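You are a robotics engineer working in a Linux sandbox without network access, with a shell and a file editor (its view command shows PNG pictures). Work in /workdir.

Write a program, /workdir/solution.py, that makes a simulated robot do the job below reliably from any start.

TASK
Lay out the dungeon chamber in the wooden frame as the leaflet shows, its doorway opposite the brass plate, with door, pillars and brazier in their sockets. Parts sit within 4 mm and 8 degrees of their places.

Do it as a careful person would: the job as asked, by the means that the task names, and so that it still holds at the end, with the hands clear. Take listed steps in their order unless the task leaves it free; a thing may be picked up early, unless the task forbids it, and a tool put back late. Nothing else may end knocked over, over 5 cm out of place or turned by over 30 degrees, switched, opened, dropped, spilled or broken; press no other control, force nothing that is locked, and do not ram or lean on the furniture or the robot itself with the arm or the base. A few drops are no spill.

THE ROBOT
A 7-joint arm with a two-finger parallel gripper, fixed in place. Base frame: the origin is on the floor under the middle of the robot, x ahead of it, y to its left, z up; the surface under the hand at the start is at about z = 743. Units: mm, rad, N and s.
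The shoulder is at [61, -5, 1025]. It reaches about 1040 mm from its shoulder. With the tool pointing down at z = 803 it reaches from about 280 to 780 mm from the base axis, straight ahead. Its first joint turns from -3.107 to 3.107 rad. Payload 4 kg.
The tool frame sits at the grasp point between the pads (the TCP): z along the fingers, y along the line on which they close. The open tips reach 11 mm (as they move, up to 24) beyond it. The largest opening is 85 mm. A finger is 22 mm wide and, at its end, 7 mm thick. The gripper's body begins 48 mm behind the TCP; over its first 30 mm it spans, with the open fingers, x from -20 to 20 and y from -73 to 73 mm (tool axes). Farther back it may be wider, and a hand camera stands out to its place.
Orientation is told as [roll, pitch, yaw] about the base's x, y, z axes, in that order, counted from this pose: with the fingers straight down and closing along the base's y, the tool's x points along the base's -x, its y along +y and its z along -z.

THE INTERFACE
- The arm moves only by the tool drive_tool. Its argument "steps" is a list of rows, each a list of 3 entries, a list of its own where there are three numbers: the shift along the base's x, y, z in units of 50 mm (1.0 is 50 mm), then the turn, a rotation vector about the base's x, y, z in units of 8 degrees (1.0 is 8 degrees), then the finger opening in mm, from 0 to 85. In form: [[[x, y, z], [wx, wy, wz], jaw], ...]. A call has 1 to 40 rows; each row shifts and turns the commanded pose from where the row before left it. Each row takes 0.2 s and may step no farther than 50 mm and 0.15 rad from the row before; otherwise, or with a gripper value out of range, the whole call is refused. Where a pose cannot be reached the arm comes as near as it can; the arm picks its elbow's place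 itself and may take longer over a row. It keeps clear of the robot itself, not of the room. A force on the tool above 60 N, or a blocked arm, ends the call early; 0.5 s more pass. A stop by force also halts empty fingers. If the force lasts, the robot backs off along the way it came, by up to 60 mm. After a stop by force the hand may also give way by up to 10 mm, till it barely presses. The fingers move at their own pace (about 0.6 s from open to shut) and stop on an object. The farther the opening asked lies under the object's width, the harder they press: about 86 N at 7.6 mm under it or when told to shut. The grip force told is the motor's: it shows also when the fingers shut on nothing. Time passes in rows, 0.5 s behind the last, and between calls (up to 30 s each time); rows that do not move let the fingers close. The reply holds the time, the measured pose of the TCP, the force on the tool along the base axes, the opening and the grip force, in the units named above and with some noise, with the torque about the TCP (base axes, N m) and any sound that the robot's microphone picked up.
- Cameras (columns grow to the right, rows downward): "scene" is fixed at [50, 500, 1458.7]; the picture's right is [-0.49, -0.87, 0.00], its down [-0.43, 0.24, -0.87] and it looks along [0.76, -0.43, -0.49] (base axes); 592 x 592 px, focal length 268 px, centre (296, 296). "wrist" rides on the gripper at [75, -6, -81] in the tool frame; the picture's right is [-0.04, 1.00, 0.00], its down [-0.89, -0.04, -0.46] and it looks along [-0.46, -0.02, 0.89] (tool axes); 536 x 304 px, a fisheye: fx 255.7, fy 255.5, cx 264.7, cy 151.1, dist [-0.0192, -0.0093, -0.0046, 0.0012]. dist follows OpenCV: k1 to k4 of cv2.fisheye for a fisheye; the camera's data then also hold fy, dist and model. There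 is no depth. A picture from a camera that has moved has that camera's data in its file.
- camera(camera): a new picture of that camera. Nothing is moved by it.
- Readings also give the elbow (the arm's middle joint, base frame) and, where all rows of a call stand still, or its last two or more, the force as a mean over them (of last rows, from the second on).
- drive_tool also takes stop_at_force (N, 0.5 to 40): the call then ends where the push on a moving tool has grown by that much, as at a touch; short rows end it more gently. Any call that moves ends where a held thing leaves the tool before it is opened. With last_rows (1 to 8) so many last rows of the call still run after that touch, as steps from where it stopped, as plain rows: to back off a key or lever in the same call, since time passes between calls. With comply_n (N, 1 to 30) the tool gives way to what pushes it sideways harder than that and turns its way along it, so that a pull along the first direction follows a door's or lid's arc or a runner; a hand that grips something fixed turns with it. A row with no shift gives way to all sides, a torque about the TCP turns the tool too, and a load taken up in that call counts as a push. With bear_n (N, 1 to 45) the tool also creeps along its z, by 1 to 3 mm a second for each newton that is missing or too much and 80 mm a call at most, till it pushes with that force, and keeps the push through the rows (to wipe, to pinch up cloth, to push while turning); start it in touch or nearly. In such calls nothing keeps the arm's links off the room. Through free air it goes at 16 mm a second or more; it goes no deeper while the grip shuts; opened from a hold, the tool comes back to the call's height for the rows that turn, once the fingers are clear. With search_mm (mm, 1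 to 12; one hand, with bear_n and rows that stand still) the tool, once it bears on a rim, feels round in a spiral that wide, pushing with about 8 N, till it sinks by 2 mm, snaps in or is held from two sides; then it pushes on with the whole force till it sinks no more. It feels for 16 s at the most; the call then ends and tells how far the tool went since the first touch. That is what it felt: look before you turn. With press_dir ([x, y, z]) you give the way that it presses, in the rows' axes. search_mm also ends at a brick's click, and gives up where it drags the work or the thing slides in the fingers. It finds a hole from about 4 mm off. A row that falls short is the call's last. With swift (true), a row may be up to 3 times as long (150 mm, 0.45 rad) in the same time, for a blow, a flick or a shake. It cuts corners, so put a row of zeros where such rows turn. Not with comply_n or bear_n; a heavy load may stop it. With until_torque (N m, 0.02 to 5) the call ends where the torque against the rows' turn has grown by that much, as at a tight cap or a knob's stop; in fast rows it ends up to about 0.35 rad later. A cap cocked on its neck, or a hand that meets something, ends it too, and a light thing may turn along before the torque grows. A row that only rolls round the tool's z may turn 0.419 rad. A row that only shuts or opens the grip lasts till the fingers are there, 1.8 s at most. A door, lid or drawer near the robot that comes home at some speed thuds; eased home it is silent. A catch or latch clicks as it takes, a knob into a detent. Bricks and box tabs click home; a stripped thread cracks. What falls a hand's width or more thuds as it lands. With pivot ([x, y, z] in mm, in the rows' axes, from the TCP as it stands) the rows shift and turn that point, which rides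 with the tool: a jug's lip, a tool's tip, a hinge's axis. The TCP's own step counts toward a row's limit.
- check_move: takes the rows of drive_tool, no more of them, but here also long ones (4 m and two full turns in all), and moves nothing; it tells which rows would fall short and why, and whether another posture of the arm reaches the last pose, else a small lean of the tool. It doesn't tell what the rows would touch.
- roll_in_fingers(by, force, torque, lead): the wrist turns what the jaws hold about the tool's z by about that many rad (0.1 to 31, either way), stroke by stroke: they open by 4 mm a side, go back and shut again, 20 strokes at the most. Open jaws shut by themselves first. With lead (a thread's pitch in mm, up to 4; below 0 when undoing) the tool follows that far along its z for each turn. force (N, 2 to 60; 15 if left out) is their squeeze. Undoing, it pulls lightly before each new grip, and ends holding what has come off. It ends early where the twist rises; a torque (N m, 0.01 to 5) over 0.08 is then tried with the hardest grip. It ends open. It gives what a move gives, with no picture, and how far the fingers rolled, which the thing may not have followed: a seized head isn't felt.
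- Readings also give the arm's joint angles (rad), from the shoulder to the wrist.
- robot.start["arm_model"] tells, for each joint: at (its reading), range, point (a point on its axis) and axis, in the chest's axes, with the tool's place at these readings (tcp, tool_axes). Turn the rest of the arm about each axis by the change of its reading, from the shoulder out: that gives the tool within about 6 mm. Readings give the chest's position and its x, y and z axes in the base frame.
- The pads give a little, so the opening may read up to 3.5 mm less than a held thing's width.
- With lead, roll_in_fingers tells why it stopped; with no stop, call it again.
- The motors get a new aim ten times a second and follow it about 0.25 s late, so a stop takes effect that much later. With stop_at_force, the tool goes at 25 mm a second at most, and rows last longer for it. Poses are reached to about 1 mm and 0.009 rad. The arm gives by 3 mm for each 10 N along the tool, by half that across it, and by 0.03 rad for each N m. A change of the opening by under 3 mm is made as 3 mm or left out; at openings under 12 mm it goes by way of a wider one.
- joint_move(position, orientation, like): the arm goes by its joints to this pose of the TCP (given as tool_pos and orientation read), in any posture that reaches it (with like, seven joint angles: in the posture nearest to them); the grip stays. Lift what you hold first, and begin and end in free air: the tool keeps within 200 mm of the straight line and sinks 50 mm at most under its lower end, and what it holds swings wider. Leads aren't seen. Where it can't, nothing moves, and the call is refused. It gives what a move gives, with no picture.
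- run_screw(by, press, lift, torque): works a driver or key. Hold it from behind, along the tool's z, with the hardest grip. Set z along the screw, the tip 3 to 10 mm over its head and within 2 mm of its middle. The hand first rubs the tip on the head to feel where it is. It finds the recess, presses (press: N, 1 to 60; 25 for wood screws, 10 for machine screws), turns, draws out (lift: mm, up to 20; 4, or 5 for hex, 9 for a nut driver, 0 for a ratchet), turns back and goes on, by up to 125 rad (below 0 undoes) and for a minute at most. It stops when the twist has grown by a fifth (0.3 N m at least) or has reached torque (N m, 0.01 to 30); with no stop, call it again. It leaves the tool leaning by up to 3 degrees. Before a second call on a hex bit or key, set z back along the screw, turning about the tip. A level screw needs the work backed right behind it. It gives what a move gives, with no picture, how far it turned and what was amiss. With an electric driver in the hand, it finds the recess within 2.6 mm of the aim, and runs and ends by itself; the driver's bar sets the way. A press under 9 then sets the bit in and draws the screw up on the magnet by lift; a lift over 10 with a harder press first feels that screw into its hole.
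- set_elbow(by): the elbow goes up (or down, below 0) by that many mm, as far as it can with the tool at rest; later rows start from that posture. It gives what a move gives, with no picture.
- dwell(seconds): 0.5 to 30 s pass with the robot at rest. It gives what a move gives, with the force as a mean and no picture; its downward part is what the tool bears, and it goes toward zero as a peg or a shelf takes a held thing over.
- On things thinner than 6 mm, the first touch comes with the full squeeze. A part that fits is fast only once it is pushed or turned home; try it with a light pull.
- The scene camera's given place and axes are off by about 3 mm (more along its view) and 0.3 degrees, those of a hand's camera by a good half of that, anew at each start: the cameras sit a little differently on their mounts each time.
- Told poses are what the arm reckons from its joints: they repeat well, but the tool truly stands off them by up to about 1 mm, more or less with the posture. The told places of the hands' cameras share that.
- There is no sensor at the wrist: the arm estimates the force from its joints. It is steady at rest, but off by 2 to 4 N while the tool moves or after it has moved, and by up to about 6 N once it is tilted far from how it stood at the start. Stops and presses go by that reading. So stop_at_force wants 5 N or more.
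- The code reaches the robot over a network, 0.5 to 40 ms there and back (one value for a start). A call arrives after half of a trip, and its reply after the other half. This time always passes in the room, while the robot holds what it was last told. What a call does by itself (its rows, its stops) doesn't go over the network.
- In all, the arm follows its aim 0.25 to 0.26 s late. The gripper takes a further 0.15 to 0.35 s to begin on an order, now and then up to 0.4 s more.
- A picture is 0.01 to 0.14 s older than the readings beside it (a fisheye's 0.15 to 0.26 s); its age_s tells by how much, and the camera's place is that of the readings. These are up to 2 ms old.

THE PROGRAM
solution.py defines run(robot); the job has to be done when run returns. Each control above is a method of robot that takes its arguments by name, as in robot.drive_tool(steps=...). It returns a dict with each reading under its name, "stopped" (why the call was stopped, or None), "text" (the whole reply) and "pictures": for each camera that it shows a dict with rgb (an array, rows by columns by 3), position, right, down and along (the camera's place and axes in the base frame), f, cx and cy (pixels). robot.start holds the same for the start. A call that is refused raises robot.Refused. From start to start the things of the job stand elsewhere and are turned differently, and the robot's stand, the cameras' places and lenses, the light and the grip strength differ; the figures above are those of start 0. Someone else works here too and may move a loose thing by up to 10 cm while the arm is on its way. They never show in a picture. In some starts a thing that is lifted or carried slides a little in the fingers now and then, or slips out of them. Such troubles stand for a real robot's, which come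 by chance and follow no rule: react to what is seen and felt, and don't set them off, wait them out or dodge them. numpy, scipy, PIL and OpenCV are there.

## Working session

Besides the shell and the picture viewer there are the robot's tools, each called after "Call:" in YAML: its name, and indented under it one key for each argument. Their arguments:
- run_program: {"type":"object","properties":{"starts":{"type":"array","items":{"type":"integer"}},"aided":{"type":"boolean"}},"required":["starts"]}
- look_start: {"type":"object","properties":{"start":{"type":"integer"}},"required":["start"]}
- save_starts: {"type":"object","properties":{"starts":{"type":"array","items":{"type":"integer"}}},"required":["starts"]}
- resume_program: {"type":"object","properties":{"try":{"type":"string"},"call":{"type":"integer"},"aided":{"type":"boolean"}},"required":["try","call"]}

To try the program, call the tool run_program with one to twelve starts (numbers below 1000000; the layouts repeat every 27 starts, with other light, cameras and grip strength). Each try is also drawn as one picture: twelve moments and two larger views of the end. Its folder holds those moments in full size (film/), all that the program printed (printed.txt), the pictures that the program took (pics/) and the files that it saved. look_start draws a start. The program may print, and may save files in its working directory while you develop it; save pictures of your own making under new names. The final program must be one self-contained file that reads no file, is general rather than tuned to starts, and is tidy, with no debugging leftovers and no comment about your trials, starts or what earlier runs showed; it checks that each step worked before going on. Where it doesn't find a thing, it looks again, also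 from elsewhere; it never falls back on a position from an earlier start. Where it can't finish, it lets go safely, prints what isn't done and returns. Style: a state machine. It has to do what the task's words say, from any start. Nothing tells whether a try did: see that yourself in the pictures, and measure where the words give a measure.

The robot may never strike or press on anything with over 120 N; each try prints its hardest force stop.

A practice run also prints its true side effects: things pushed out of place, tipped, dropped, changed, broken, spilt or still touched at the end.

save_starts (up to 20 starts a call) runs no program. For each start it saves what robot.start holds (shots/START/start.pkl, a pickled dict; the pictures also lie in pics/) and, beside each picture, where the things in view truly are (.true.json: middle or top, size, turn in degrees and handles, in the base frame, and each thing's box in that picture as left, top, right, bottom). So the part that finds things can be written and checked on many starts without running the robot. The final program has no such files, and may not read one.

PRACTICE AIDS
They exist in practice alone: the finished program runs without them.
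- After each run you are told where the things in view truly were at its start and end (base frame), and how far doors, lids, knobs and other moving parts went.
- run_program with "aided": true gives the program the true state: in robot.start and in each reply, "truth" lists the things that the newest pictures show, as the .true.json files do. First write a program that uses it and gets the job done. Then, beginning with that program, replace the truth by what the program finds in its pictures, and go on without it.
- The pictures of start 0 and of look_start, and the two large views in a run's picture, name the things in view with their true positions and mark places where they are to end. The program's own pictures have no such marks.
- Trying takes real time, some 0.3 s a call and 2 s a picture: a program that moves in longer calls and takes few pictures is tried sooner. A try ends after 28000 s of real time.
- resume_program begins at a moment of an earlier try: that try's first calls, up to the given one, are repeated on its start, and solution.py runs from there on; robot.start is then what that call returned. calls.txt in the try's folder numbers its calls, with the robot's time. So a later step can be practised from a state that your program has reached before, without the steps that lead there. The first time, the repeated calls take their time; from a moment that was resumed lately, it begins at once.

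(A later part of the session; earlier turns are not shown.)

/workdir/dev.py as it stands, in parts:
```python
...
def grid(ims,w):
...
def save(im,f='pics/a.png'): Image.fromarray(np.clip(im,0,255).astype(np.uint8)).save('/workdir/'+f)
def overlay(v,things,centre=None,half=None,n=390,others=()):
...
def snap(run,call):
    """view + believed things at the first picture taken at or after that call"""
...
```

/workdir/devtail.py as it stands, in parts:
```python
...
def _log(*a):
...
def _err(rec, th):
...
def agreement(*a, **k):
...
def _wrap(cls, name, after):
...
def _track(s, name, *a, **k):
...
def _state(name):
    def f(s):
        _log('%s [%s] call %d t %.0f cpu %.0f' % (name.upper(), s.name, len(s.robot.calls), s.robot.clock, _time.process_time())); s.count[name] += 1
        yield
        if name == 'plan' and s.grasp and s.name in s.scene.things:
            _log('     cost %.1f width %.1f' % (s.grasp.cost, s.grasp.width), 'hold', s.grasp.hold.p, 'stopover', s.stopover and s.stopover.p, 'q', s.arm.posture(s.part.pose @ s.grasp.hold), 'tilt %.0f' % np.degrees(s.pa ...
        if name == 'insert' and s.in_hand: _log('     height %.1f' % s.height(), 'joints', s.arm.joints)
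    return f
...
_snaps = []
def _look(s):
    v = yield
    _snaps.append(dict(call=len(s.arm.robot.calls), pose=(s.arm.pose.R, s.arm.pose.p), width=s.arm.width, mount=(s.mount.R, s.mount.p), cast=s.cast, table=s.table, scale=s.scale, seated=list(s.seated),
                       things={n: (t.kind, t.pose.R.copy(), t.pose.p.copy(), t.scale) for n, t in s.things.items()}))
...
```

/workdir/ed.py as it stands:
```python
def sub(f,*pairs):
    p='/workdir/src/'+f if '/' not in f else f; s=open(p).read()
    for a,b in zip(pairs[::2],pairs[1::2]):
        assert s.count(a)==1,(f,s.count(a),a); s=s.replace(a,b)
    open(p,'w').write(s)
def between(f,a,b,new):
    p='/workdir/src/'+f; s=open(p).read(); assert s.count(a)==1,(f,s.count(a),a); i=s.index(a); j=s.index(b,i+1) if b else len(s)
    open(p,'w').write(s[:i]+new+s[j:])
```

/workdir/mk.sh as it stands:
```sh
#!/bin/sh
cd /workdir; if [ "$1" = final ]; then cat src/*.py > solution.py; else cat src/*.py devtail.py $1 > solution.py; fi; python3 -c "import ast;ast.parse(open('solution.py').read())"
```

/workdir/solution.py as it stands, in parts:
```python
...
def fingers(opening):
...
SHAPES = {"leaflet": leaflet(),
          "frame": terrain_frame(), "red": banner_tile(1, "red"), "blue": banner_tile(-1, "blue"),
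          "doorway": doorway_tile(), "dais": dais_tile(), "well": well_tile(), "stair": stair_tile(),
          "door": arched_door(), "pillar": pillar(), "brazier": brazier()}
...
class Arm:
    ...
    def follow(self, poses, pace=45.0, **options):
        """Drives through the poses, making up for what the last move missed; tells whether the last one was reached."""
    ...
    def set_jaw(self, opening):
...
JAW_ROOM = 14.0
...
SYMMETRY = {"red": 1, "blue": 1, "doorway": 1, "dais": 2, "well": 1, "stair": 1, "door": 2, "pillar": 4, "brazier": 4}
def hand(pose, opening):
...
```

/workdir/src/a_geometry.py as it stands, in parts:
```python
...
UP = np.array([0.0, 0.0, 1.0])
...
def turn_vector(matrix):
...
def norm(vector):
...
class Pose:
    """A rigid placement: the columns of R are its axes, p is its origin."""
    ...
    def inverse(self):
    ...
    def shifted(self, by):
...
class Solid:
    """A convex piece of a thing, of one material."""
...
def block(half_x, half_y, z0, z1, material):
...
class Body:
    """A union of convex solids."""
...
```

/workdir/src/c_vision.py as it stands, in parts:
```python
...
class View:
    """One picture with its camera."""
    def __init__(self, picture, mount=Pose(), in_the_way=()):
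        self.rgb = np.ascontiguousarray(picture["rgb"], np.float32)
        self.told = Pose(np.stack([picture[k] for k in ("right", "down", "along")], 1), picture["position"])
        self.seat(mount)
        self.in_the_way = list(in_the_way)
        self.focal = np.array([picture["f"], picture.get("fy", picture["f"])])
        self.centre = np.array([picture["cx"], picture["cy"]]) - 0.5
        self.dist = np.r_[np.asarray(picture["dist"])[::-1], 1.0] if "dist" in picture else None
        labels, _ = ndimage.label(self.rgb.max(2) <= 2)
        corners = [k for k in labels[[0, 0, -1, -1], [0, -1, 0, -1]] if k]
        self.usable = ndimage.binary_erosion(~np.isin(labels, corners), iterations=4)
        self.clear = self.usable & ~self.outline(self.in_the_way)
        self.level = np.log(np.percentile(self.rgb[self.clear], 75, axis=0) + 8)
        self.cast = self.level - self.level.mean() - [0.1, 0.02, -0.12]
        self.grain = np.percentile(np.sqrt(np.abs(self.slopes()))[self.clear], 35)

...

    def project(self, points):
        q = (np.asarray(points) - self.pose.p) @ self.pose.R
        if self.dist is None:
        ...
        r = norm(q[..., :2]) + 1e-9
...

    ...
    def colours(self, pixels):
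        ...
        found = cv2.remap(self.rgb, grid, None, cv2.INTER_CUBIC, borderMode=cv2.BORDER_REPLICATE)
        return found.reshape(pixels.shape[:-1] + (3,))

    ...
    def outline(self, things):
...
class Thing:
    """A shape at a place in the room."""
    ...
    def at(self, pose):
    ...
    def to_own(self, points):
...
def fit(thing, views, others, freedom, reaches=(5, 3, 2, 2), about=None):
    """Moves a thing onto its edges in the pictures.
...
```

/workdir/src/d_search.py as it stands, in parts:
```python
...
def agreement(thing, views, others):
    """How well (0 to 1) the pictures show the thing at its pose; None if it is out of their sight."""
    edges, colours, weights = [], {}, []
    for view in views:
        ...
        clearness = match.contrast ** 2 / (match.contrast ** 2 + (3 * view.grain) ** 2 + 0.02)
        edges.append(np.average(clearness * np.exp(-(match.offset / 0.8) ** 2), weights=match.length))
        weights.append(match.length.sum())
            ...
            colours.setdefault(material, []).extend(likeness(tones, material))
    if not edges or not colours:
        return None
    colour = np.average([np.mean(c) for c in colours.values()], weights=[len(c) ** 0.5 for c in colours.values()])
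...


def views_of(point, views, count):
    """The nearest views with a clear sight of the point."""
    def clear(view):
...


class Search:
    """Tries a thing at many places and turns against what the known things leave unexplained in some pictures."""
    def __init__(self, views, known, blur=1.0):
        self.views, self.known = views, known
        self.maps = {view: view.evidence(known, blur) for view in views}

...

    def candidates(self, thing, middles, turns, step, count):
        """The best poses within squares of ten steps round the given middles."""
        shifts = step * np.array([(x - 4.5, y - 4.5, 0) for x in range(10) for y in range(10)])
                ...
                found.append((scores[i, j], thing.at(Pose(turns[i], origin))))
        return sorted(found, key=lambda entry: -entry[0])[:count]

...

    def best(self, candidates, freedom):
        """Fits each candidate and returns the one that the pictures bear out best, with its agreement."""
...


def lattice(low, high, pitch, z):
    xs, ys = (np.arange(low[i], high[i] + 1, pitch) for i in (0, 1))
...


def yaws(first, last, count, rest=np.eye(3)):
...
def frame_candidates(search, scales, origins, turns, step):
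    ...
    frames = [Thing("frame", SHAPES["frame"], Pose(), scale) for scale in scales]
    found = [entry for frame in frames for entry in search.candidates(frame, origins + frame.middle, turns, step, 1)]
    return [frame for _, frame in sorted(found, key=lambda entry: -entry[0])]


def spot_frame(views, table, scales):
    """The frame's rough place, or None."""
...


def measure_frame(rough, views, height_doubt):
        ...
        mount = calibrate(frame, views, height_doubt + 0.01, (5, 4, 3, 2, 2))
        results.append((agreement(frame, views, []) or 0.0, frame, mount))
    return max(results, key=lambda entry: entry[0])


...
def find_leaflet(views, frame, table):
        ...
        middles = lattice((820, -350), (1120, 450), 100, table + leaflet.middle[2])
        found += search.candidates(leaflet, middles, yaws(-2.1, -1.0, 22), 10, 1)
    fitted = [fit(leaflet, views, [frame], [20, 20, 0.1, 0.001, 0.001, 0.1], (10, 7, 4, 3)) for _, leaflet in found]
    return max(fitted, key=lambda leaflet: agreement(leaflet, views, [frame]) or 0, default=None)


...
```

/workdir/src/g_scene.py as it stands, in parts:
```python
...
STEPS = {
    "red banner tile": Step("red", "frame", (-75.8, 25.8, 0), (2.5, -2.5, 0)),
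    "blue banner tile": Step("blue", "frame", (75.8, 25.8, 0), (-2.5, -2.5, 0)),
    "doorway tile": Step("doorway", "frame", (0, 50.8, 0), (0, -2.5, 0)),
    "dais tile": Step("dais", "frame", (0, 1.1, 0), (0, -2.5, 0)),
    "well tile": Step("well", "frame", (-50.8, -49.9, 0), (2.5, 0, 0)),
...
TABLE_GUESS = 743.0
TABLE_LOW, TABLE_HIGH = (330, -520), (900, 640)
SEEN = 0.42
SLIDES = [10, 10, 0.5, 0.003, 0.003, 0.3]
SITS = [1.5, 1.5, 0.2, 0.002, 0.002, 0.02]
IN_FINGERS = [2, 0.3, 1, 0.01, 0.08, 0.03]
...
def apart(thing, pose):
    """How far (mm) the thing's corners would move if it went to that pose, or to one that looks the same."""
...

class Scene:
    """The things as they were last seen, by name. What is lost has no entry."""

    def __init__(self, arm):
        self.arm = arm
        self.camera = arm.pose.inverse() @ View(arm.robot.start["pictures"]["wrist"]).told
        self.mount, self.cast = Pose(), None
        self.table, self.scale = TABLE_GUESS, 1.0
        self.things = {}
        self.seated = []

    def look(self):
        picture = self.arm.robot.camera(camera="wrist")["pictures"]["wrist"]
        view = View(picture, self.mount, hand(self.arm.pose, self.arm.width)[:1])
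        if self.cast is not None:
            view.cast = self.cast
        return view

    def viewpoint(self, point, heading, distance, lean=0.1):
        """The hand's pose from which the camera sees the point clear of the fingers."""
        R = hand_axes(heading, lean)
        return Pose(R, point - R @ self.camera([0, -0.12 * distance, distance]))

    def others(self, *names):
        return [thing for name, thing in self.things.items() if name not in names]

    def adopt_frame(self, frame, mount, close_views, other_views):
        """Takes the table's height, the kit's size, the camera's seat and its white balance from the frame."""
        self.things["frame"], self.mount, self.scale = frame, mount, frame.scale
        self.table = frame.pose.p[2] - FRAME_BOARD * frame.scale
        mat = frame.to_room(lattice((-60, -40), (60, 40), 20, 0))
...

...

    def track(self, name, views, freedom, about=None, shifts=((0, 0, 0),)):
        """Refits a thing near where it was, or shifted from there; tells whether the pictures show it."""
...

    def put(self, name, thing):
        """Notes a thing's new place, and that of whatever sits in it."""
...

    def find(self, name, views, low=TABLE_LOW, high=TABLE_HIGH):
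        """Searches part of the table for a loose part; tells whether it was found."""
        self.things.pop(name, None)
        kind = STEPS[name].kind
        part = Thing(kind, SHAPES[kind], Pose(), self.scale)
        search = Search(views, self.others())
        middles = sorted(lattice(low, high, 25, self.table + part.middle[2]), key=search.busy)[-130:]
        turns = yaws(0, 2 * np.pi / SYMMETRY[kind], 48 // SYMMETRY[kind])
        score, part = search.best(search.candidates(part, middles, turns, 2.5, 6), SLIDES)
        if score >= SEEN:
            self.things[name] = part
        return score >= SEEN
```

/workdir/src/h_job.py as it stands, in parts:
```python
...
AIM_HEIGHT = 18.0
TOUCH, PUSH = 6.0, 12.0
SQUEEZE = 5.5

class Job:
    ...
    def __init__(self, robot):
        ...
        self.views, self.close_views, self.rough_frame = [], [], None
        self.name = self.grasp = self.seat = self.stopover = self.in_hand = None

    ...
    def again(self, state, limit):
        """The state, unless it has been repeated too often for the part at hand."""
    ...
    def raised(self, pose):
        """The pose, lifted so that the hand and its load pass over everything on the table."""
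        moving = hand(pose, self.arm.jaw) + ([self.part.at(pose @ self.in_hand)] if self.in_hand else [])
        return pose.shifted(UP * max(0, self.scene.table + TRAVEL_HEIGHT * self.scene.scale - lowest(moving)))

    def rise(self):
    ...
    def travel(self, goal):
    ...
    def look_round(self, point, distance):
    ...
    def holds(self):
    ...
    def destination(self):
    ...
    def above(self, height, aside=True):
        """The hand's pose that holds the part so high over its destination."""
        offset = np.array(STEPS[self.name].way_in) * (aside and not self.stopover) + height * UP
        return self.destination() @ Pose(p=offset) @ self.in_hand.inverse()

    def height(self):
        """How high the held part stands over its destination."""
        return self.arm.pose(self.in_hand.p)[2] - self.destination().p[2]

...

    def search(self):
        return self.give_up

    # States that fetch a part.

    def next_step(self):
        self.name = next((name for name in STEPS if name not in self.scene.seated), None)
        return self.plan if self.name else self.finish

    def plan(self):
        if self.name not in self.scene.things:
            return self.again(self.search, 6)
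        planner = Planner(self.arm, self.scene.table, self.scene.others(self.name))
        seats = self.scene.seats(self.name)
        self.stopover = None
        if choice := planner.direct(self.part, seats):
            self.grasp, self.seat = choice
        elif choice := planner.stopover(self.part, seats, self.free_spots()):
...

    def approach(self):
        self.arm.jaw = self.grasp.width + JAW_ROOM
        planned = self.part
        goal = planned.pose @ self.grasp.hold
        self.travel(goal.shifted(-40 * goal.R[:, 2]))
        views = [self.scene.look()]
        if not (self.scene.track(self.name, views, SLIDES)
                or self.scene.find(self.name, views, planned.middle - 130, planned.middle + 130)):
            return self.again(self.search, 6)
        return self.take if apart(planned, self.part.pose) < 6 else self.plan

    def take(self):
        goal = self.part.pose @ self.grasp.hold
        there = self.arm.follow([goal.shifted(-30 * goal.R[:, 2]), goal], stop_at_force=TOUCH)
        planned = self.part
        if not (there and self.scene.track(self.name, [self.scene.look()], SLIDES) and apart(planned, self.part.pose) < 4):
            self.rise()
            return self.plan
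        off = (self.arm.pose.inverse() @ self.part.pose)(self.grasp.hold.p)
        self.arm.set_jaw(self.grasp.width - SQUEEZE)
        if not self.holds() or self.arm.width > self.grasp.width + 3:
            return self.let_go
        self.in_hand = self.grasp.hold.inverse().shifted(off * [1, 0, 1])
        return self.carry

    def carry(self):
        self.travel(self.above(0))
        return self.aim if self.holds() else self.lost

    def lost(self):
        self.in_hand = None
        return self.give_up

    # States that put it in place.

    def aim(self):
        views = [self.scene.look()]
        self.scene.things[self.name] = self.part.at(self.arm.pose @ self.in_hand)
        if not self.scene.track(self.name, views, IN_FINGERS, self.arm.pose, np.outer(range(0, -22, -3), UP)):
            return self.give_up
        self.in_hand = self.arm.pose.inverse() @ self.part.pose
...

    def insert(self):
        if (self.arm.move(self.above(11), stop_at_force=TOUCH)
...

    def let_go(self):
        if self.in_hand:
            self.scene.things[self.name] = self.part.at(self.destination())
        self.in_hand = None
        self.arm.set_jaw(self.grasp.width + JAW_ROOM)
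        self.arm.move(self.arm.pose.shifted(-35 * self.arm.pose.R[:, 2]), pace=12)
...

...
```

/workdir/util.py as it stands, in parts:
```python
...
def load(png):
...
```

Call:
run_program:
  starts: [0,1,2,3,4,5]
  aided: true

```text
start 0: the program ran to its end; ended at 96 s after 36 calls; force stops 0; side effects: crypt red is still touched; picture: runs/012_start0/film.png
truly, at the start (base frame, mm): terrain frame middle [615.0, 48.0, 752.0], turned -89.0 degrees; red banner tile middle [476.0, 278.0, 764.0], turned -157.0 degrees; blue banner tile middle [551.0, -228.0, 764.0], turned -98.0 degrees; doorway tile middle [701.0, -165.0, 764.0], turned -77.0 degrees; dais tile middle [606.0, 390.0, 755.0], turned -28.0 degrees; well tile middle [588.0, -133.0, 764.0], turned -33.0 degrees; stair tile middle [747.0, 290.0, 764.0], turned -8.0 degrees; arched door middle [671.0, -271.0, 770.0], turned 22.0 degrees; stone pillar middle [699.0, -327.0, 769.0], turned -82.0 degrees; stone pillar middle [686.0, 346.0, 769.0], turned -110.0 degrees; brazier middle [665.0, 289.0, 764.0], turned -83.0 degrees
truly, at the end (base frame, mm): terrain frame middle [669.0, 21.0, 752.0], turned -86.0 degrees; red banner tile middle [635.0, 116.0, 845.0], turned -89.0 degrees; blue banner tile middle [551.0, -228.0, 764.0], turned -98.0 degrees; doorway tile middle [701.0, -165.0, 764.0], turned -77.0 degrees; dais tile middle [606.0, 390.0, 755.0], turned -28.0 degrees; well tile middle [588.0, -133.0, 764.0], turned -33.0 degrees; stair tile middle [747.0, 290.0, 764.0], turned -8.0 degrees; arched door middle [671.0, -271.0, 770.0], turned 22.0 degrees; stone pillar middle [699.0, -327.0, 769.0], turned -82.0 degrees; stone pillar middle [686.0, 346.0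, 769.0], turned -110.0 degrees; brazier middle [665.0, 289.0, 764.0], turned -83.0 degrees; leaflet middle [928.0, 151.0, 872.0], turned -95.0 degrees
Not in place: red banner tile, blue banner tile, doorway tile, dais tile, well tile, stair tile, door, left pillar, right pillar, brazier
{'survey': 1, 'find_frame': 1, 'feel_mat': 1, 'find_parts': 1, 'next_step': 1, 'plan': 1, 'approach': 1, 'take': 1, 'carry': 1, 'aim': 1, 'give_up': 1}

start 1: the program ran to its end; ended at 210 s after 112 calls; force stops 0; side effects: crypt well is still touched; picture: runs/012_start1/film.png
truly, at the start (base frame, mm): terrain frame middle [611.0, 159.0, 745.0], turned -80.0 degrees; red banner tile middle [741.0, 382.0, 759.0], turned -47.0 degrees; blue banner tile middle [446.0, 290.0, 759.0], turned 1.0 degrees; doorway tile middle [536.0, -43.0, 759.0], turned -7.0 degrees; dais tile middle [501.0, 487.0, 749.0], turned -19.0 degrees; well tile middle [525.0, -125.0, 759.0], turned -178.0 degrees; stair tile middle [684.0, -34.0, 759.0], turned -95.0 degrees; arched door middle [620.0, 437.0, 766.0], turned -95.0 degrees; stone pillar middle [656.0, -175.0, 765.0], turned -79.0 degrees; stone pillar middle [613.0, -132.0, 765.0], turned -95.0 degrees; brazier middle [704.0, 536.0, 759.0], turned -87.0 degrees
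truly, at the end (base frame, mm): terrain frame middle [611.0, 159.0, 745.0], turned -80.0 degrees; red banner tile middle [624.0, 242.0, 772.0], turned -80.0 degrees; blue banner tile middle [651.0, 85.0, 772.0], turned -81.0 degrees; doorway tile middle [663.0, 168.0, 772.0], turned -80.0 degrees; dais tile middle [612.0, 160.0, 762.0], turned 100.0 degrees; well tile middle [550.0, 201.0, 854.0], turned -81.0 degrees; stair tile middle [684.0, -34.0, 759.0], turned -95.0 degrees; arched door middle [620.0, 437.0, 766.0], turned -95.0 degrees; stone pillar middle [656.0, -175.0, 765.0], turned -79.0 degrees; stone pillar middle [613.0, -132.0, 765.0], turned -95.0 degrees; leaflet middle [942.0, 129.0, 865.0], turned -90.0 degrees
Not in place: well tile, stair tile, door, left pillar, right pillar, brazier
{'survey': 1, 'find_frame': 1, 'feel_mat': 1, 'find_parts': 1, 'next_step': 5, 'plan': 5, 'approach': 5, 'take': 5, 'carry': 5, 'aim': 9, 'insert': 4, 'let_go': 4, 'check': 4, 'give_up': 1}

start 2: the program ran to its end; ended at 232 s after 143 calls; force stops 0; side effects: crypt dais is still touched; picture: runs/012_start2/film.png
truly, at the start (base frame, mm): terrain frame middle [636.0, -21.0, 747.0], turned -114.0 degrees; red banner tile middle [771.0, 139.0, 759.0], turned -81.0 degrees; blue banner tile middle [426.0, -259.0, 759.0], turned -139.0 degrees; doorway tile middle [530.0, 69.0, 759.0], turned 63.0 degrees; dais tile middle [658.0, 300.0, 750.0], turned 0.0 degrees; well tile middle [681.0, -271.0, 759.0], turned 59.0 degrees; stair tile middle [583.0, -266.0, 759.0], turned -35.0 degrees; arched door middle [764.0, 250.0, 765.0], turned -108.0 degrees; stone pillar middle [564.0, -341.0, 764.0], turned -84.0 degrees; stone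 pillar middle [606.0, 160.0, 764.0], turned -96.0 degrees; brazier middle [522.0, -326.0, 759.0], turned -124.0 degrees
truly, at the end (base frame, mm): terrain frame middle [636.0, -21.0, 747.0], turned -114.0 degrees; red banner tile middle [687.0, 34.0, 770.0], turned -114.0 degrees; blue banner tile middle [629.0, -95.0, 770.0], turned -114.0 degrees; doorway tile middle [680.0, -40.0, 770.0], turned -114.0 degrees; dais tile middle [641.0, -22.0, 778.0], turned 66.0 degrees; well tile middle [681.0, -271.0, 759.0], turned 59.0 degrees; stair tile middle [583.0, -266.0, 759.0], turned -35.0 degrees; stone pillar middle [564.0, -341.0, 764.0], turned -84.0 degrees; stone pillar middle [606.0, 160.0, 764.0], turned -96.0 degrees; brazier middle [522.0, -326.0, 759.0], turned -124.0 degrees; leaflet middle [928.0, -86.0, 864.0], turned -91.0 degrees
Not in place: dais tile, well tile, stair tile, door, left pillar, right pillar, brazier
{'survey': 1, 'find_frame': 1, 'feel_mat': 1, 'find_parts': 1, 'next_step': 4, 'plan': 4, 'approach': 4, 'take': 4, 'carry': 4, 'aim': 19, 'insert': 15, 'let_go': 3, 'check': 3, 'give_up': 1}

start 3: the program ran to its end; ended at 245 s after 143 calls; force stops 0; side effects: crypt dais is still touched; picture: runs/012_start3/film.png
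truly, at the start (base frame, mm): terrain frame middle [625.0, 39.0, 751.0], turned -105.0 degrees; red banner tile middle [507.0, 208.0, 764.0], turned -174.0 degrees; blue banner tile middle [586.0, -222.0, 764.0], turned -84.0 degrees; doorway tile middle [715.0, -273.0, 764.0], turned -84.0 degrees; dais tile middle [614.0, 295.0, 754.0], turned 2.0 degrees; well tile middle [557.0, -323.0, 764.0], turned 19.0 degrees; stair tile middle [794.0, 201.0, 764.0], turned 17.0 degrees; arched door middle [824.0, 277.0, 770.0], turned -127.0 degrees; stone pillar middle [660.0, -334.0, 769.0], turned -90.0 degrees; stone pillar middle [629.0, -391.0, 769.0], turned -91.0 degrees; brazier middle [673.0, 192.0, 764.0], turned -119.0 degrees
truly, at the end (base frame, mm): terrain frame middle [625.0, 39.0, 751.0], turned -105.0 degrees; red banner tile middle [669.0, 104.0, 776.0], turned -105.0 degrees; blue banner tile middle [630.0, -40.0, 776.0], turned -105.0 degrees; doorway tile middle [673.0, 26.0, 776.0], turned -105.0 degrees; dais tile middle [629.0, 40.0, 784.0], turned 75.0 degrees; well tile middle [557.0, -323.0, 764.0], turned 19.0 degrees; stair tile middle [794.0, 201.0, 764.0], turned 17.0 degrees; arched door middle [824.0, 277.0, 770.0], turned -127.0 degrees; stone pillar middle [660.0, -334.0, 769.0], turned -90.0 degrees; stone pillar middle [629.0, -391.0, 769.0], turned -91.0 degrees; brazier middle [673.0, 192.0, 764.0], turned -119.0 degrees; leaflet middle [935.0, -121.0, 879.0], turned -90.0 degrees
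Not in place: dais tile, well tile, stair tile, door, left pillar, right pillar, brazier
{'survey': 1, 'find_frame': 1, 'feel_mat': 1, 'find_parts': 1, 'next_step': 4, 'plan': 4, 'approach': 4, 'take': 4, 'carry': 4, 'aim': 19, 'insert': 15, 'let_go': 3, 'check': 3, 'give_up': 1}

start 4: the program ran to its end; ended at 342 s after 212 calls; force stops 0; side effects: none; picture: runs/012_start4/film.png
truly, at the start (base frame, mm): terrain frame middle [638.0, -52.0, 750.0], turned -85.0 degrees; red banner tile middle [809.0, 176.0, 763.0], turned -112.0 degrees; blue banner tile middle [680.0, -262.0, 763.0], turned -1.0 degrees; doorway tile middle [420.0, -259.0, 763.0], turned 172.0 degrees; dais tile middle [626.0, 292.0, 754.0], turned 1.0 degrees; well tile middle [572.0, -252.0, 763.0], turned 28.0 degrees; stair tile middle [459.0, 203.0, 763.0], turned -93.0 degrees; arched door middle [573.0, -330.0, 770.0], turned -173.0 degrees; stone pillar middle [715.0, 290.0, 769.0], turned -99.0 degrees; stone pillar middle [660.0, -351.0, 769.0], turned -132.0 degrees; brazier middle [661.0, 134.0, 763.0], turned -138.0 degrees
truly, at the end (base frame, mm): terrain frame middle [638.0, -52.0, 750.0], turned -85.0 degrees; red banner tile middle [657.0, 26.0, 775.0], turned -85.0 degrees; blue banner tile middle [670.0, -125.0, 775.0], turned -85.0 degrees; doorway tile middle [689.0, -48.0, 775.0], turned -85.0 degrees; dais tile middle [639.0, -52.0, 766.0], turned -85.0 degrees; well tile middle [583.0, -5.0, 775.0], turned -85.0 degrees; stair tile middle [593.0, -105.0, 775.0], turned -85.0 degrees; arched door middle [573.0, -330.0, 770.0], turned -173.0 degrees; stone pillar middle [715.0, 290.0, 769.0], turned -99.0 degrees; stone pillar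 middle [660.0, -351.0, 769.0], turned -132.0 degrees; brazier middle [661.0, 134.0, 763.0], turned -138.0 degrees; leaflet middle [898.0, -139.0, 866.0], turned -83.0 degrees
Not in place: door, left pillar, right pillar, brazier
{'survey': 1, 'find_frame': 1, 'feel_mat': 1, 'find_parts': 1, 'next_step': 7, 'plan': 21, 'approach': 20, 'take': 20, 'carry': 6, 'aim': 12, 'insert': 6, 'let_go': 6, 'check': 6, 'give_up': 1}

start 5: the program ran to its end; ended at 232 s after 143 calls; force stops 0; side effects: crypt dais is still touched; picture: runs/012_start5/film.png
truly, at the start (base frame, mm): terrain frame middle [640.0, 82.0, 742.0], turned -75.0 degrees; red banner tile middle [790.0, 251.0, 756.0], turned -84.0 degrees; blue banner tile middle [469.0, -192.0, 756.0], turned -91.0 degrees; doorway tile middle [701.0, -147.0, 756.0], turned -120.0 degrees; dais tile middle [546.0, 498.0, 746.0], turned -32.0 degrees; well tile middle [472.0, 251.0, 756.0], turned 110.0 degrees; stair tile middle [568.0, -104.0, 756.0], turned 149.0 degrees; arched door middle [698.0, 429.0, 763.0], turned -100.0 degrees; stone pillar middle [740.0, -243.0, 762.0], turned -68.0 degrees; stone pillar middle [650.0, 324.0, 762.0], turned -74.0 degrees; brazier middle [667.0, -251.0, 756.0], turned -114.0 degrees
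truly, at the end (base frame, mm): terrain frame middle [640.0, 82.0, 742.0], turned -75.0 degrees; red banner tile middle [645.0, 165.0, 768.0], turned -75.0 degrees; blue banner tile middle [687.0, 13.0, 768.0], turned -75.0 degrees; doorway tile middle [691.0, 96.0, 768.0], turned -75.0 degrees; dais tile middle [647.0, 84.0, 777.0], turned -74.0 degrees; well tile middle [472.0, 251.0, 756.0], turned 110.0 degrees; stair tile middle [568.0, -104.0, 756.0], turned 149.0 degrees; arched door middle [698.0, 429.0, 763.0], turned -100.0 degrees; stone pillar middle [740.0, -243.0, 762.0], turned -68.0 degrees; stone pillar middle [650.0, 324.0, 762.0], turned -74.0 degrees; brazier middle [667.0, -251.0, 756.0], turned -114.0 degrees; leaflet middle [936.0, -29.0, 873.0], turned -82.0 degrees
Not in place: dais tile, well tile, stair tile, door, left pillar, right pillar, brazier
{'survey': 1, 'find_frame': 1, 'feel_mat': 1, 'find_parts': 1, 'next_step': 4, 'plan': 4, 'approach': 4, 'take': 4, 'carry': 4, 'aim': 19, 'insert': 15, 'let_go': 3, 'check': 3, 'give_up': 1}
```

```bash
cd /workdir; tail -n 9 runs/012_start1/trace.txt | cut -c1-150; echo; grep -n -A32 "^PLAN .dais" runs/012_start5/trace.txt | cut -c1-150; echo; grep -m1 -A8 "^PLAN .door\]" runs/012_start4/trace.txt | cut -c1-150; for s in 2 3; do tail -n 12 runs/012_start$s/trace.txt | grep see; done
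```

```text
TAKE [well tile] call 106 t 199 cpu 34
     move 6.0 True  off [ 0.4 -0.1  0.1] F [-0.5 -0.5  0.1]
     see well tile True q0.76 d [ 0.3 -0.   0.4] [ 0.   0.1 -0. ] err [ 0.8  0.4 -0.9] yaw 0.3 tilt 0/0
     jaw 30.3 -> 36.0 17.4
CARRY [well tile] call 109 t 205 cpu 34
AIM [well tile] call 111 t 210 cpu 34
     see well tile True q0.68 d [-0.  -0.6 -0.2] [0.3 0.3 0.5] err [ 0.1 -0.1 -0.5] yaw -0.2 tilt 1/1
     see frame False q0.32 d [0. 0. 0.] [0. 0. 0.] err [-0.6 -0.3 -0.3] yaw -0.8 tilt 0/0
GIVE_UP [well tile] call 112 t 210 cpu 34

101:PLAN [dais tile] call 84 t 162 cpu 34
102-     cost 0.0 width 31.2 hold [-0.   0.  38.2] stopover None q [-0.8  1.2  0.   0.7 -0.   1.3 -1.3] tilt 0
103-APPROACH [dais tile] call 84 t 162 cpu 34
104-     see dais tile True q0.77 d [-0.2 -0.7  0.2] [-0.   0.1 -0. ] err [ 0.5 -0.2 -1.4] yaw 0.5 tilt 0/0
105-TAKE [dais tile] call 87 t 168 cpu 34
106-     move 6.0 True  off [-0.2  0.1 -0.1] F [ 2.8 -0.4  1.2]
107-     see dais tile True q0.71 d [-0.3 -0.2 -1. ] [-0.1  0.1  0.2] err [ 0.3  0.2 -0.5] yaw 0.3 tilt 0/0
108-     jaw 25.7 -> 31.2 18.8
109-CARRY [dais tile] call 90 t 173 cpu 34
110-AIM [dais tile] call 92 t 178 cpu 34
111-     see dais tile True q0.70 d [ 0.1 -0.7 -0.1] [ 0.3 -0.5 -0.2] err [ 0.2  0.3 -0.3] yaw 0.5 tilt 1/0
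112-     see frame True q0.70 d [-0.6 -0.9  0.1] [-0.  -0.   0.5] err [ 0.5 -0.5  0.3] yaw -0.0 tilt 0/0
113-     see frame True q0.70 d [-0. -0.  0.] [-0. -0.  0.] err [ 0.5 -0.5  0.3] yaw -0.0 tilt 0/0
114-     move 6.0 True  off [-0.1  0.4 -0.1] F [ 1.8 -0.1  0.8]
115-AIM [dais tile] call 95 t 183 cpu 34
116-     see dais tile True q0.74 d [0.4 0.  0.2] [-0.2  0.5  0.1] err [ 0.1  0.5 -0.1] yaw -0.2 tilt 1/1
117-     see frame True q0.77 d [-0.7 -0.3  0.1] [-0.  -0.  -0.5] err [0.6 0.3 0.2] yaw 0.5 tilt 0/0
118-     see frame True q0.78 d [ 0. -0.  0.] [-0. -0.  0.] err [0.6 0.3 0.2] yaw 0.5 tilt 0/0
119-INSERT [dais tile] call 96 t 183 cpu 35
120-     move 6.0 True  off [ 0.6 -0.5 -0.1] F [ 0.7 -0.1  1.3]
121-     move 12.0 False stopped off [0.5 0.1 6.6] F [-1.2 -1.  11. ]
122-     height 17.8 joints [ 0.3  0.9  0.3  1.3 -0.2  1.  -1.3]
123-AIM [dais tile] call 99 t 187 cpu 35
124-     see dais tile True q0.74 d [-0.1 -0.4 -0.2] [0.1 0.  0. ] err [0.4 0.5 0.1] yaw 0.3 tilt 1/1
125-     see frame True q0.78 d [-0.   0.2  0.1] [-0. -0. -0.] err [0.4 0.2 0. ] yaw 0.5 tilt 0/0
126-     see frame True q0.77 d [ 0.  -0.1 -0. ] [-0. -0.  0.] err [0.5 0.2 0.1] yaw 0.5 tilt 0/0
127-INSERT [dais tile] call 100 t 187 cpu 35
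128-     move 6.0 True  off [-0.1  0.   0.2] F [ 1.8 -0.2  0.6]
129-     move 12.0 False stopped off [1.5 0.1 7. ] F [-2.1 -1.3 11. ]
130-     height 18.1 joints [ 0.3  0.9  0.3  1.3 -0.3  1.  -1.3]
131-AIM [dais tile] call 103 t 191 cpu 35
132-     see dais tile True q0.73 d [-0.   0.1  0.1] [-0.  -0.3 -0. ] err [ 0.4  0.6 -1. ] yaw 0.4 tilt 1/1
133-     see frame True q0.79 d [ 0.4  0.1 -0.1] [-0. -0. -0.] err [ 0.5 -0.1  0.2] yaw 0.5 tilt 0/0

PLAN [door] call 141 t 253 cpu 35
     cost 0.0 width 9.8 hold [-0.   0.  48.9] stopover None q [ 0.6  1.   0.   1.2 -0.   1.   0.7] tilt 0
APPROACH [door] call 141 t 253 cpu 35
     see door True q0.57 d [-1.1 -0.7  0. ] [-0.   0.  -0.1] err [ 0.   1.4 -0.7] yaw 0.7 tilt 0/0
TAKE [door] call 144 t 258 cpu 35
     move 6.0 True  off [-0.5  0.4  0.3] F [ 0.4 -0.9 -1.5]
     see door False q0.27 d [0. 0. 0.] [0. 0. 0.] err [ 0.   1.4 -0.7] yaw 0.7 tilt 0/0
PLAN [door] call 147 t 263 cpu 35
     cost 0.0 width 9.8 hold [-0.   0.  48.9] stopover None q [0.6 1.  0.  1.2 0.  1.  0.7] tilt 0
     see dais tile True q0.72 d [-0.1  0.4 -0.1] [-0.3  0.2  0.1] err [-0.2 -0.4  1.6] yaw -0.1 tilt 1/1
     see frame True q0.77 d [-0.1  0.1 -0.1] [ 0.  0. -0.] err [ 0.  -0.7  0.1] yaw -0.1 tilt 0/0
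     see frame True q0.77 d [-0.  0. -0.] [0. 0. 0.] err [ 0.  -0.7  0.1] yaw -0.1 tilt 0/0
     see dais tile True q0.60 d [-0.2  0.4  0.1] [-0.3 -0.   0.1] err [-0.3 -0.3  1.9] yaw 0.2 tilt 0/0
     see frame True q0.71 d [-0.4 -0.1  0.3] [ 0. -0. -0.] err [-0.3 -0.6  1.1] yaw -0.5 tilt 0/0
     see frame True q0.70 d [ 0. -0.  0.] [ 0.  0. -0.] err [-0.3 -0.6  1. ] yaw -0.5 tilt 0/0
```

```bash
cd /workdir && python3 - <<'E'
from dev import *
ims=[]
v=snap('012_start1',111); ims.append(v.rgb); 
C=pickle.load(open('runs/012_start1/rec.pkl','rb'))[1]; print([(c[2].get('width'),c[2].get('grip_force')) for c in C[107:]])
for c in (141,144): v=snap('012_start4',c); ims.append(v.rgb)
ims.append(snap('012_start0',34).rgb)
a=grid(ims,2)
v=snap('012_start4',144); b=[overlay(v,[v.things['door']],n=357)]; v=snap('012_start4',141); b.append(overlay(v,[v.things['door']],n=357)); v=snap('012_start1',111); b.append(overlay(v,[v.things['frame']],others=v.things.values(),n=357))
save(np.vstack([a[:,:1071],np.hstack(b)]))
E
```

```text
[(None, None), (36.0, 17.4), (36.0, 17.4), (36.0, 17.7), (None, None)]
```

View /workdir/pics/a.png

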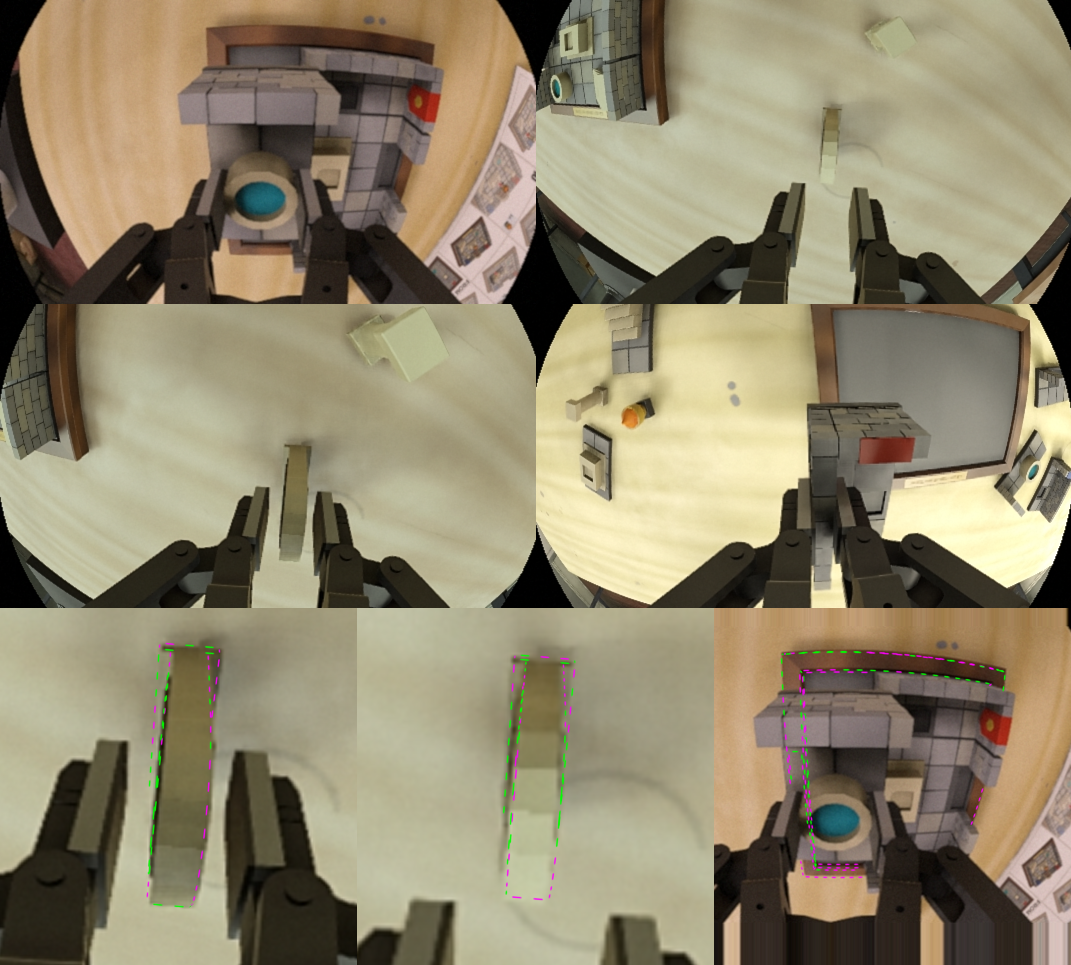

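```bash
cd /workdir
cat >> src/a_geometry.py <<'E'


class Assembly(Shape):
    """Several shapes, each at its pose, taken as one."""

    def __init__(self, members):
        def joined(field, moved=lambda pose, values: values):
            return np.concatenate([moved(pose, getattr(shape, field)) for shape, pose in members])
        Body.__init__(self, [Solid(pose(s.points), s.material) for shape, pose in members for s in shape.solids])
        self.points, self.spots = (joined(field, Pose.__call__) for field in ("points", "spots"))
        self.spans, self.side_a, self.side_b, self.spot_normals = (
            joined(field, lambda pose, values: values @ pose.R.T) for field in ("spans", "side_a", "side_b", "spot_normals"))
        self.is_joint, self.is_sharp, self.spot_materials = map(joined, ("is_joint", "is_sharp", "spot_materials"))
        self._aspects = {}
E
python3 - <<'E'
from ed import *
sub('c_vision.py','''        self.in_the_way = list(in_the_way)
''','','''        self.clear = self.usable & ~self.outline(self.in_the_way)
''','''        self.clear, self.in_the_way = self.usable, []
        self.block(in_the_way)
''','''    def project(self, points):''','''    def block(self, things):
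        """Notes things that ride with the camera and hide part of this picture."""
        self.in_the_way += things
        self.clear = self.clear & ~self.outline(things)

    def project(self, points):''')
sub('d_search.py','''        edges.append(np.average(clearness * np.exp(-(match.offset / 0.8) ** 2), weights=match.length))''',
'''        allowed = np.maximum(0.8, 0.55 * norm(match.gain))
        edges.append(np.average(clearness * np.exp(-(match.offset / allowed) ** 2), weights=match.length))''',
'''def views_of(''','''def best_fit(guesses, views, others, freedom, about=None):
    """Fits each guess; returns the agreement and the fit that the pictures bear out best, in doubt the first."""
    results = []
    for guess in guesses:
        near = views_of(guess.middle, views, 4) or views[-1:]
        thing = fit(guess, near, others, freedom, (5, 4, 3, 2, 2), about)
        results.append((agreement(thing, near, others), thing))
    return max(results, key=lambda entry: entry[0] + 0.03 * (entry is results[0]), default=(0.0, None))


def views_of(''','''    """How well (0 to 1) the pictures show the thing at its pose; None if it is out of their sight."""''','''    """How well (0 to 1) the pictures show the thing at its pose."""''','''    if not edges or not colours:
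        return None''','''    if not edges or not colours:
        return 0.0''',"agreement(frame, views, []) or 0.0","agreement(frame, views, [])","agreement(leaflet, views, [frame]) or 0,","agreement(leaflet, views, [frame]),",
"        self.views, self.known = views, known\n","        self.views = views\n",
'''    def candidates(self, thing, middles, turns, step, count):
        """The best poses within squares of ten steps round the given middles."""''','''    def candidates(self, thing, middles, turns, step):
        """For a square of ten steps round each of the middles: the best score, and the thing as it stands for it."""''',
"        return sorted(found, key=lambda entry: -entry[0])[:count]","        return found",
'''def lattice(''','''def likeliest(candidates, count):
    return [thing for _, thing in sorted(candidates, key=lambda entry: -entry[0])[:count]]


def lattice(''')
between('d_search.py','    def best(self','\ndef likeliest','')
between('d_search.py','    found = [entry for frame','def spot_frame','''    found = [search.candidates(frame, origins + frame.middle, turns, step) for frame in frames]
    return likeliest([max(entries, key=lambda entry: entry[0]) for entries in found if entries], len(scales))


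''')
sub('d_search.py',"found += search.candidates(leaflet, middles, yaws(-2.1, -1.0, 22), 10, 1)","found += likeliest(search.candidates(leaflet, middles, yaws(-2.1, -1.0, 22), 10), 1)","for _, leaflet in found]","for leaflet in found]")
between('g_scene.py','class Scene','    def viewpoint','''class Scene:
    """The things as they were last seen, by name. What is lost or in the hand has no entry."""

    def __init__(self, arm):
        self.arm = arm
        self.camera = arm.pose.inverse() @ View(arm.robot.start["pictures"]["wrist"]).told
        self.mount, self.cast = Pose(), None
        self.table, self.scale = TABLE_GUESS, 1.0
        self.things, self.seated = {}, []
        self.held = None

    def load(self, pose):
        """What the hand holds, as it would stand with the hand at this pose."""
        return [self.held.at(pose @ self.held.pose)] if self.held else []

    def look(self):
        """Takes a picture, and sees in it whether a held part has slid in the fingers."""
        pose = self.arm.pose
        view = View(self.arm.robot.camera(camera="wrist")["pictures"]["wrist"], self.mount, hand(pose, self.arm.width)[:1])
        if self.cast is not None:
            view.cast = self.cast
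        for part in self.load(pose):
            guesses = [part.at(part.pose.shifted(-slide * UP)) for slide in range(0, 22, 3)]
            score, part = best_fit(guesses, [view], [], IN_FINGERS, pose)
            if score >= STILL_SEEN:
                self.held = part.at(pose.inverse() @ part.pose)
        view.block(self.load(pose))
        return view

''')
between('g_scene.py','    def track','    def put','''    def track(self, name, views, freedom):
        """Refits a thing near where it was; tells whether the pictures show it there."""
        score, thing = best_fit([self.things[name]], views, self.others(name), freedom)
        if score >= STILL_SEEN:
            self.put(name, thing)
        return score >= STILL_SEEN

    def track_frame(self, views, reach=0):
        """Refits the frame together with all that sits in it, searching so far round; tells whether it was found."""
        frame, loose = self.things["frame"], self.others("frame", *self.seated)
        members = [self.things[name] for name in ["frame"] + self.seated]
        shape = Assembly([(m.shape, Pose(frame.pose.R.T @ m.pose.R, frame.to_own(m.pose.p))) for m in members])
        guesses = [Thing("chamber", shape, frame.pose, frame.scale)]
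        if reach:
            middle, turns = guesses[0].middle, yaws(frame.pose.yaw - 0.8, frame.pose.yaw + 0.8, 32)
            middles = lattice(middle - reach, middle + reach, 30, middle[2])
            guesses += likeliest(Search(views, loose, 2.0).candidates(guesses[0], middles, turns, 3), 5)
        score, chamber = best_fit(guesses, views, loose, SLIDES)
        if score >= SEEN:
            self.put("frame", frame.at(chamber.pose))
        return score >= SEEN

''')
between('g_scene.py','    def find',None,'''    def find(self, name, views, low=TABLE_LOW, high=TABLE_HIGH):
        """Searches part of the table for a loose part; tells whether it was found."""
        guesses = [self.things.pop(name)] if name in self.things else []
        kind = STEPS[name].kind
        part = Thing(kind, SHAPES[kind], Pose(), self.scale)
        search = Search(views, self.others())
        middles = sorted(lattice(low, high, 25, self.table + part.middle[2]), key=search.busy)[-130:]
        turns = yaws(0, 2 * np.pi / SYMMETRY[kind], 48 // SYMMETRY[kind])
        guesses += likeliest(search.candidates(part, middles, turns, 2.5), 6)
        score, part = best_fit(guesses, views, self.others(), SLIDES)
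        if score >= SEEN:
            self.things[name] = part
        return score >= SEEN
''')
sub('g_scene.py',"SEEN = 0.42","SEEN, STILL_SEEN = 0.42, 0.3")
sub('h_job.py',"SQUEEZE = 5.5","SQUEEZE = 7.0","self.name = self.grasp = self.seat = self.stopover = self.in_hand = None","self.name = self.grasp = self.seat = self.stopover = self.last_seen = None",
"([self.part.at(pose @ self.in_hand)] if self.in_hand else [])","self.scene.load(pose)",
'''        offset = np.array(STEPS[self.name].way_in) * (aside and not self.stopover) + height * UP
        return self.destination() @ Pose(p=offset) @ self.in_hand.inverse()''','''        way_in = self.scene.things["frame"].pose.R @ STEPS[self.name].way_in * (aside and not self.stopover)
        return (self.destination() @ self.scene.held.pose.inverse()).shifted(way_in + height * UP)''',"self.arm.pose(self.in_hand.p)","self.arm.pose(self.scene.held.pose.p)")
between('h_job.py','    def search','    # States that fetch','''    def search(self):
        self.arm.set_jaw(85)
        self.scene.things.pop(self.name, None)
        if self.last_seen is None:
            return self.give_up
        point = np.r_[self.last_seen[:2], self.scene.table]
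        views = self.look_round(point, 260)
        self.scene.find(self.name, views, point - 150, point + 150)
        return self.plan

    def search_frame(self):
        views = self.look_round(self.scene.things["frame"].pose.p, 320)
        if not self.holds():
            return self.lost
        return self.carry if self.scene.track_frame(views, 135) else self.again(self.search_frame, 3)

''')
between('h_job.py','    def approach','    def insert','''    def approach(self):
        self.arm.jaw = self.grasp.width + JAW_ROOM
        planned, self.last_seen = self.part, self.part.middle
        goal = planned.pose @ self.grasp.hold
        if not self.travel(goal.shifted(-40 * goal.R[:, 2])):
            return self.plan
        found = self.scene.find(self.name, [self.scene.look()], planned.middle - 125, planned.middle + 125)
        return self.take if found and apart(planned, self.part.pose) < 6 else self.plan

    def take(self):
        planned = self.part
        goal = planned.pose @ self.grasp.hold
        there = self.arm.follow([goal.shifted(-40 * goal.R[:, 2]), goal], stop_at_force=TOUCH)
        if not (there and self.scene.track(self.name, [self.scene.look()], SLIDES) and apart(planned, self.part.pose) < 4):
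            self.rise()
            return self.plan
        off = (self.arm.pose.inverse() @ self.part.pose)(self.grasp.hold.p)
        self.arm.set_jaw(self.grasp.width - SQUEEZE)
        if not self.holds() or self.arm.width > self.grasp.width + 3:
            return self.let_go
        self.scene.held = self.scene.things.pop(self.name).at(self.grasp.hold.inverse().shifted(off * [1, 0, 1]))
        return self.carry

    def carry(self):
        arrived = self.travel(self.above(0))
        if not self.holds():
            return self.lost
        return self.aim if arrived else self.again(self.carry, 4)

    def lost(self):
        self.scene.held, self.last_seen = None, self.arm.pose.p
        return self.plan

    # States that put it in place.

    def aim(self):
        views = [self.scene.look()]
        if not self.stopover:
            expected = self.destination()
            if not self.scene.track_frame(views):
                return self.again(self.search_frame, 3)
            if STEPS[self.name].host != "frame":
                self.scene.track(STEPS[self.name].host, views, SITS)
            if norm(self.destination().p - expected.p) > 5:
                return self.again(self.carry, 4)
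        if self.height() < AIM_HEIGHT + 8:
            return self.insert
        self.arm.follow([self.above(self.height()), self.above(AIM_HEIGHT)], stop_at_force=TOUCH)
        return self.again(self.aim, 12) if self.holds() else self.lost

''')
sub('h_job.py','''        if self.in_hand:
            self.scene.things[self.name] = self.part.at(self.destination())
        self.in_hand = None
''','''        if self.scene.held:
            self.scene.things[self.name], self.scene.held = self.scene.held.at(self.destination()), None
''',"self.again(self.search, 6)\n        planner","self.again(self.search, 2)\n        planner")
s=open('devtail.py').read()
s=s.replace("s.in_hand","s.scene.held").replace('''def _look(s):
    v = yield
''','''def _tf(s, *a, **k):
    g = _track(s, 'frame'); next(g); r = yield
    try: g.send(r)
    except StopIteration: pass
_wrap(Scene, 'track_frame', _tf)
def _look(s):
    b = s.held; _q.clear(); v = yield
    if b: _log('     held q%.2f/%.2f' % (_q[0], max(_q)), 'd', s.held.pose(b.pose.inverse().p), np.degrees(turn_vector(s.held.pose.R @ b.pose.R.T)), _err(s.arm.robot, s.load(s.arm.pose)[0]))
''')
open('devtail.py','w').write(s)
E
./mk.sh
```

```text
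(no output)
```

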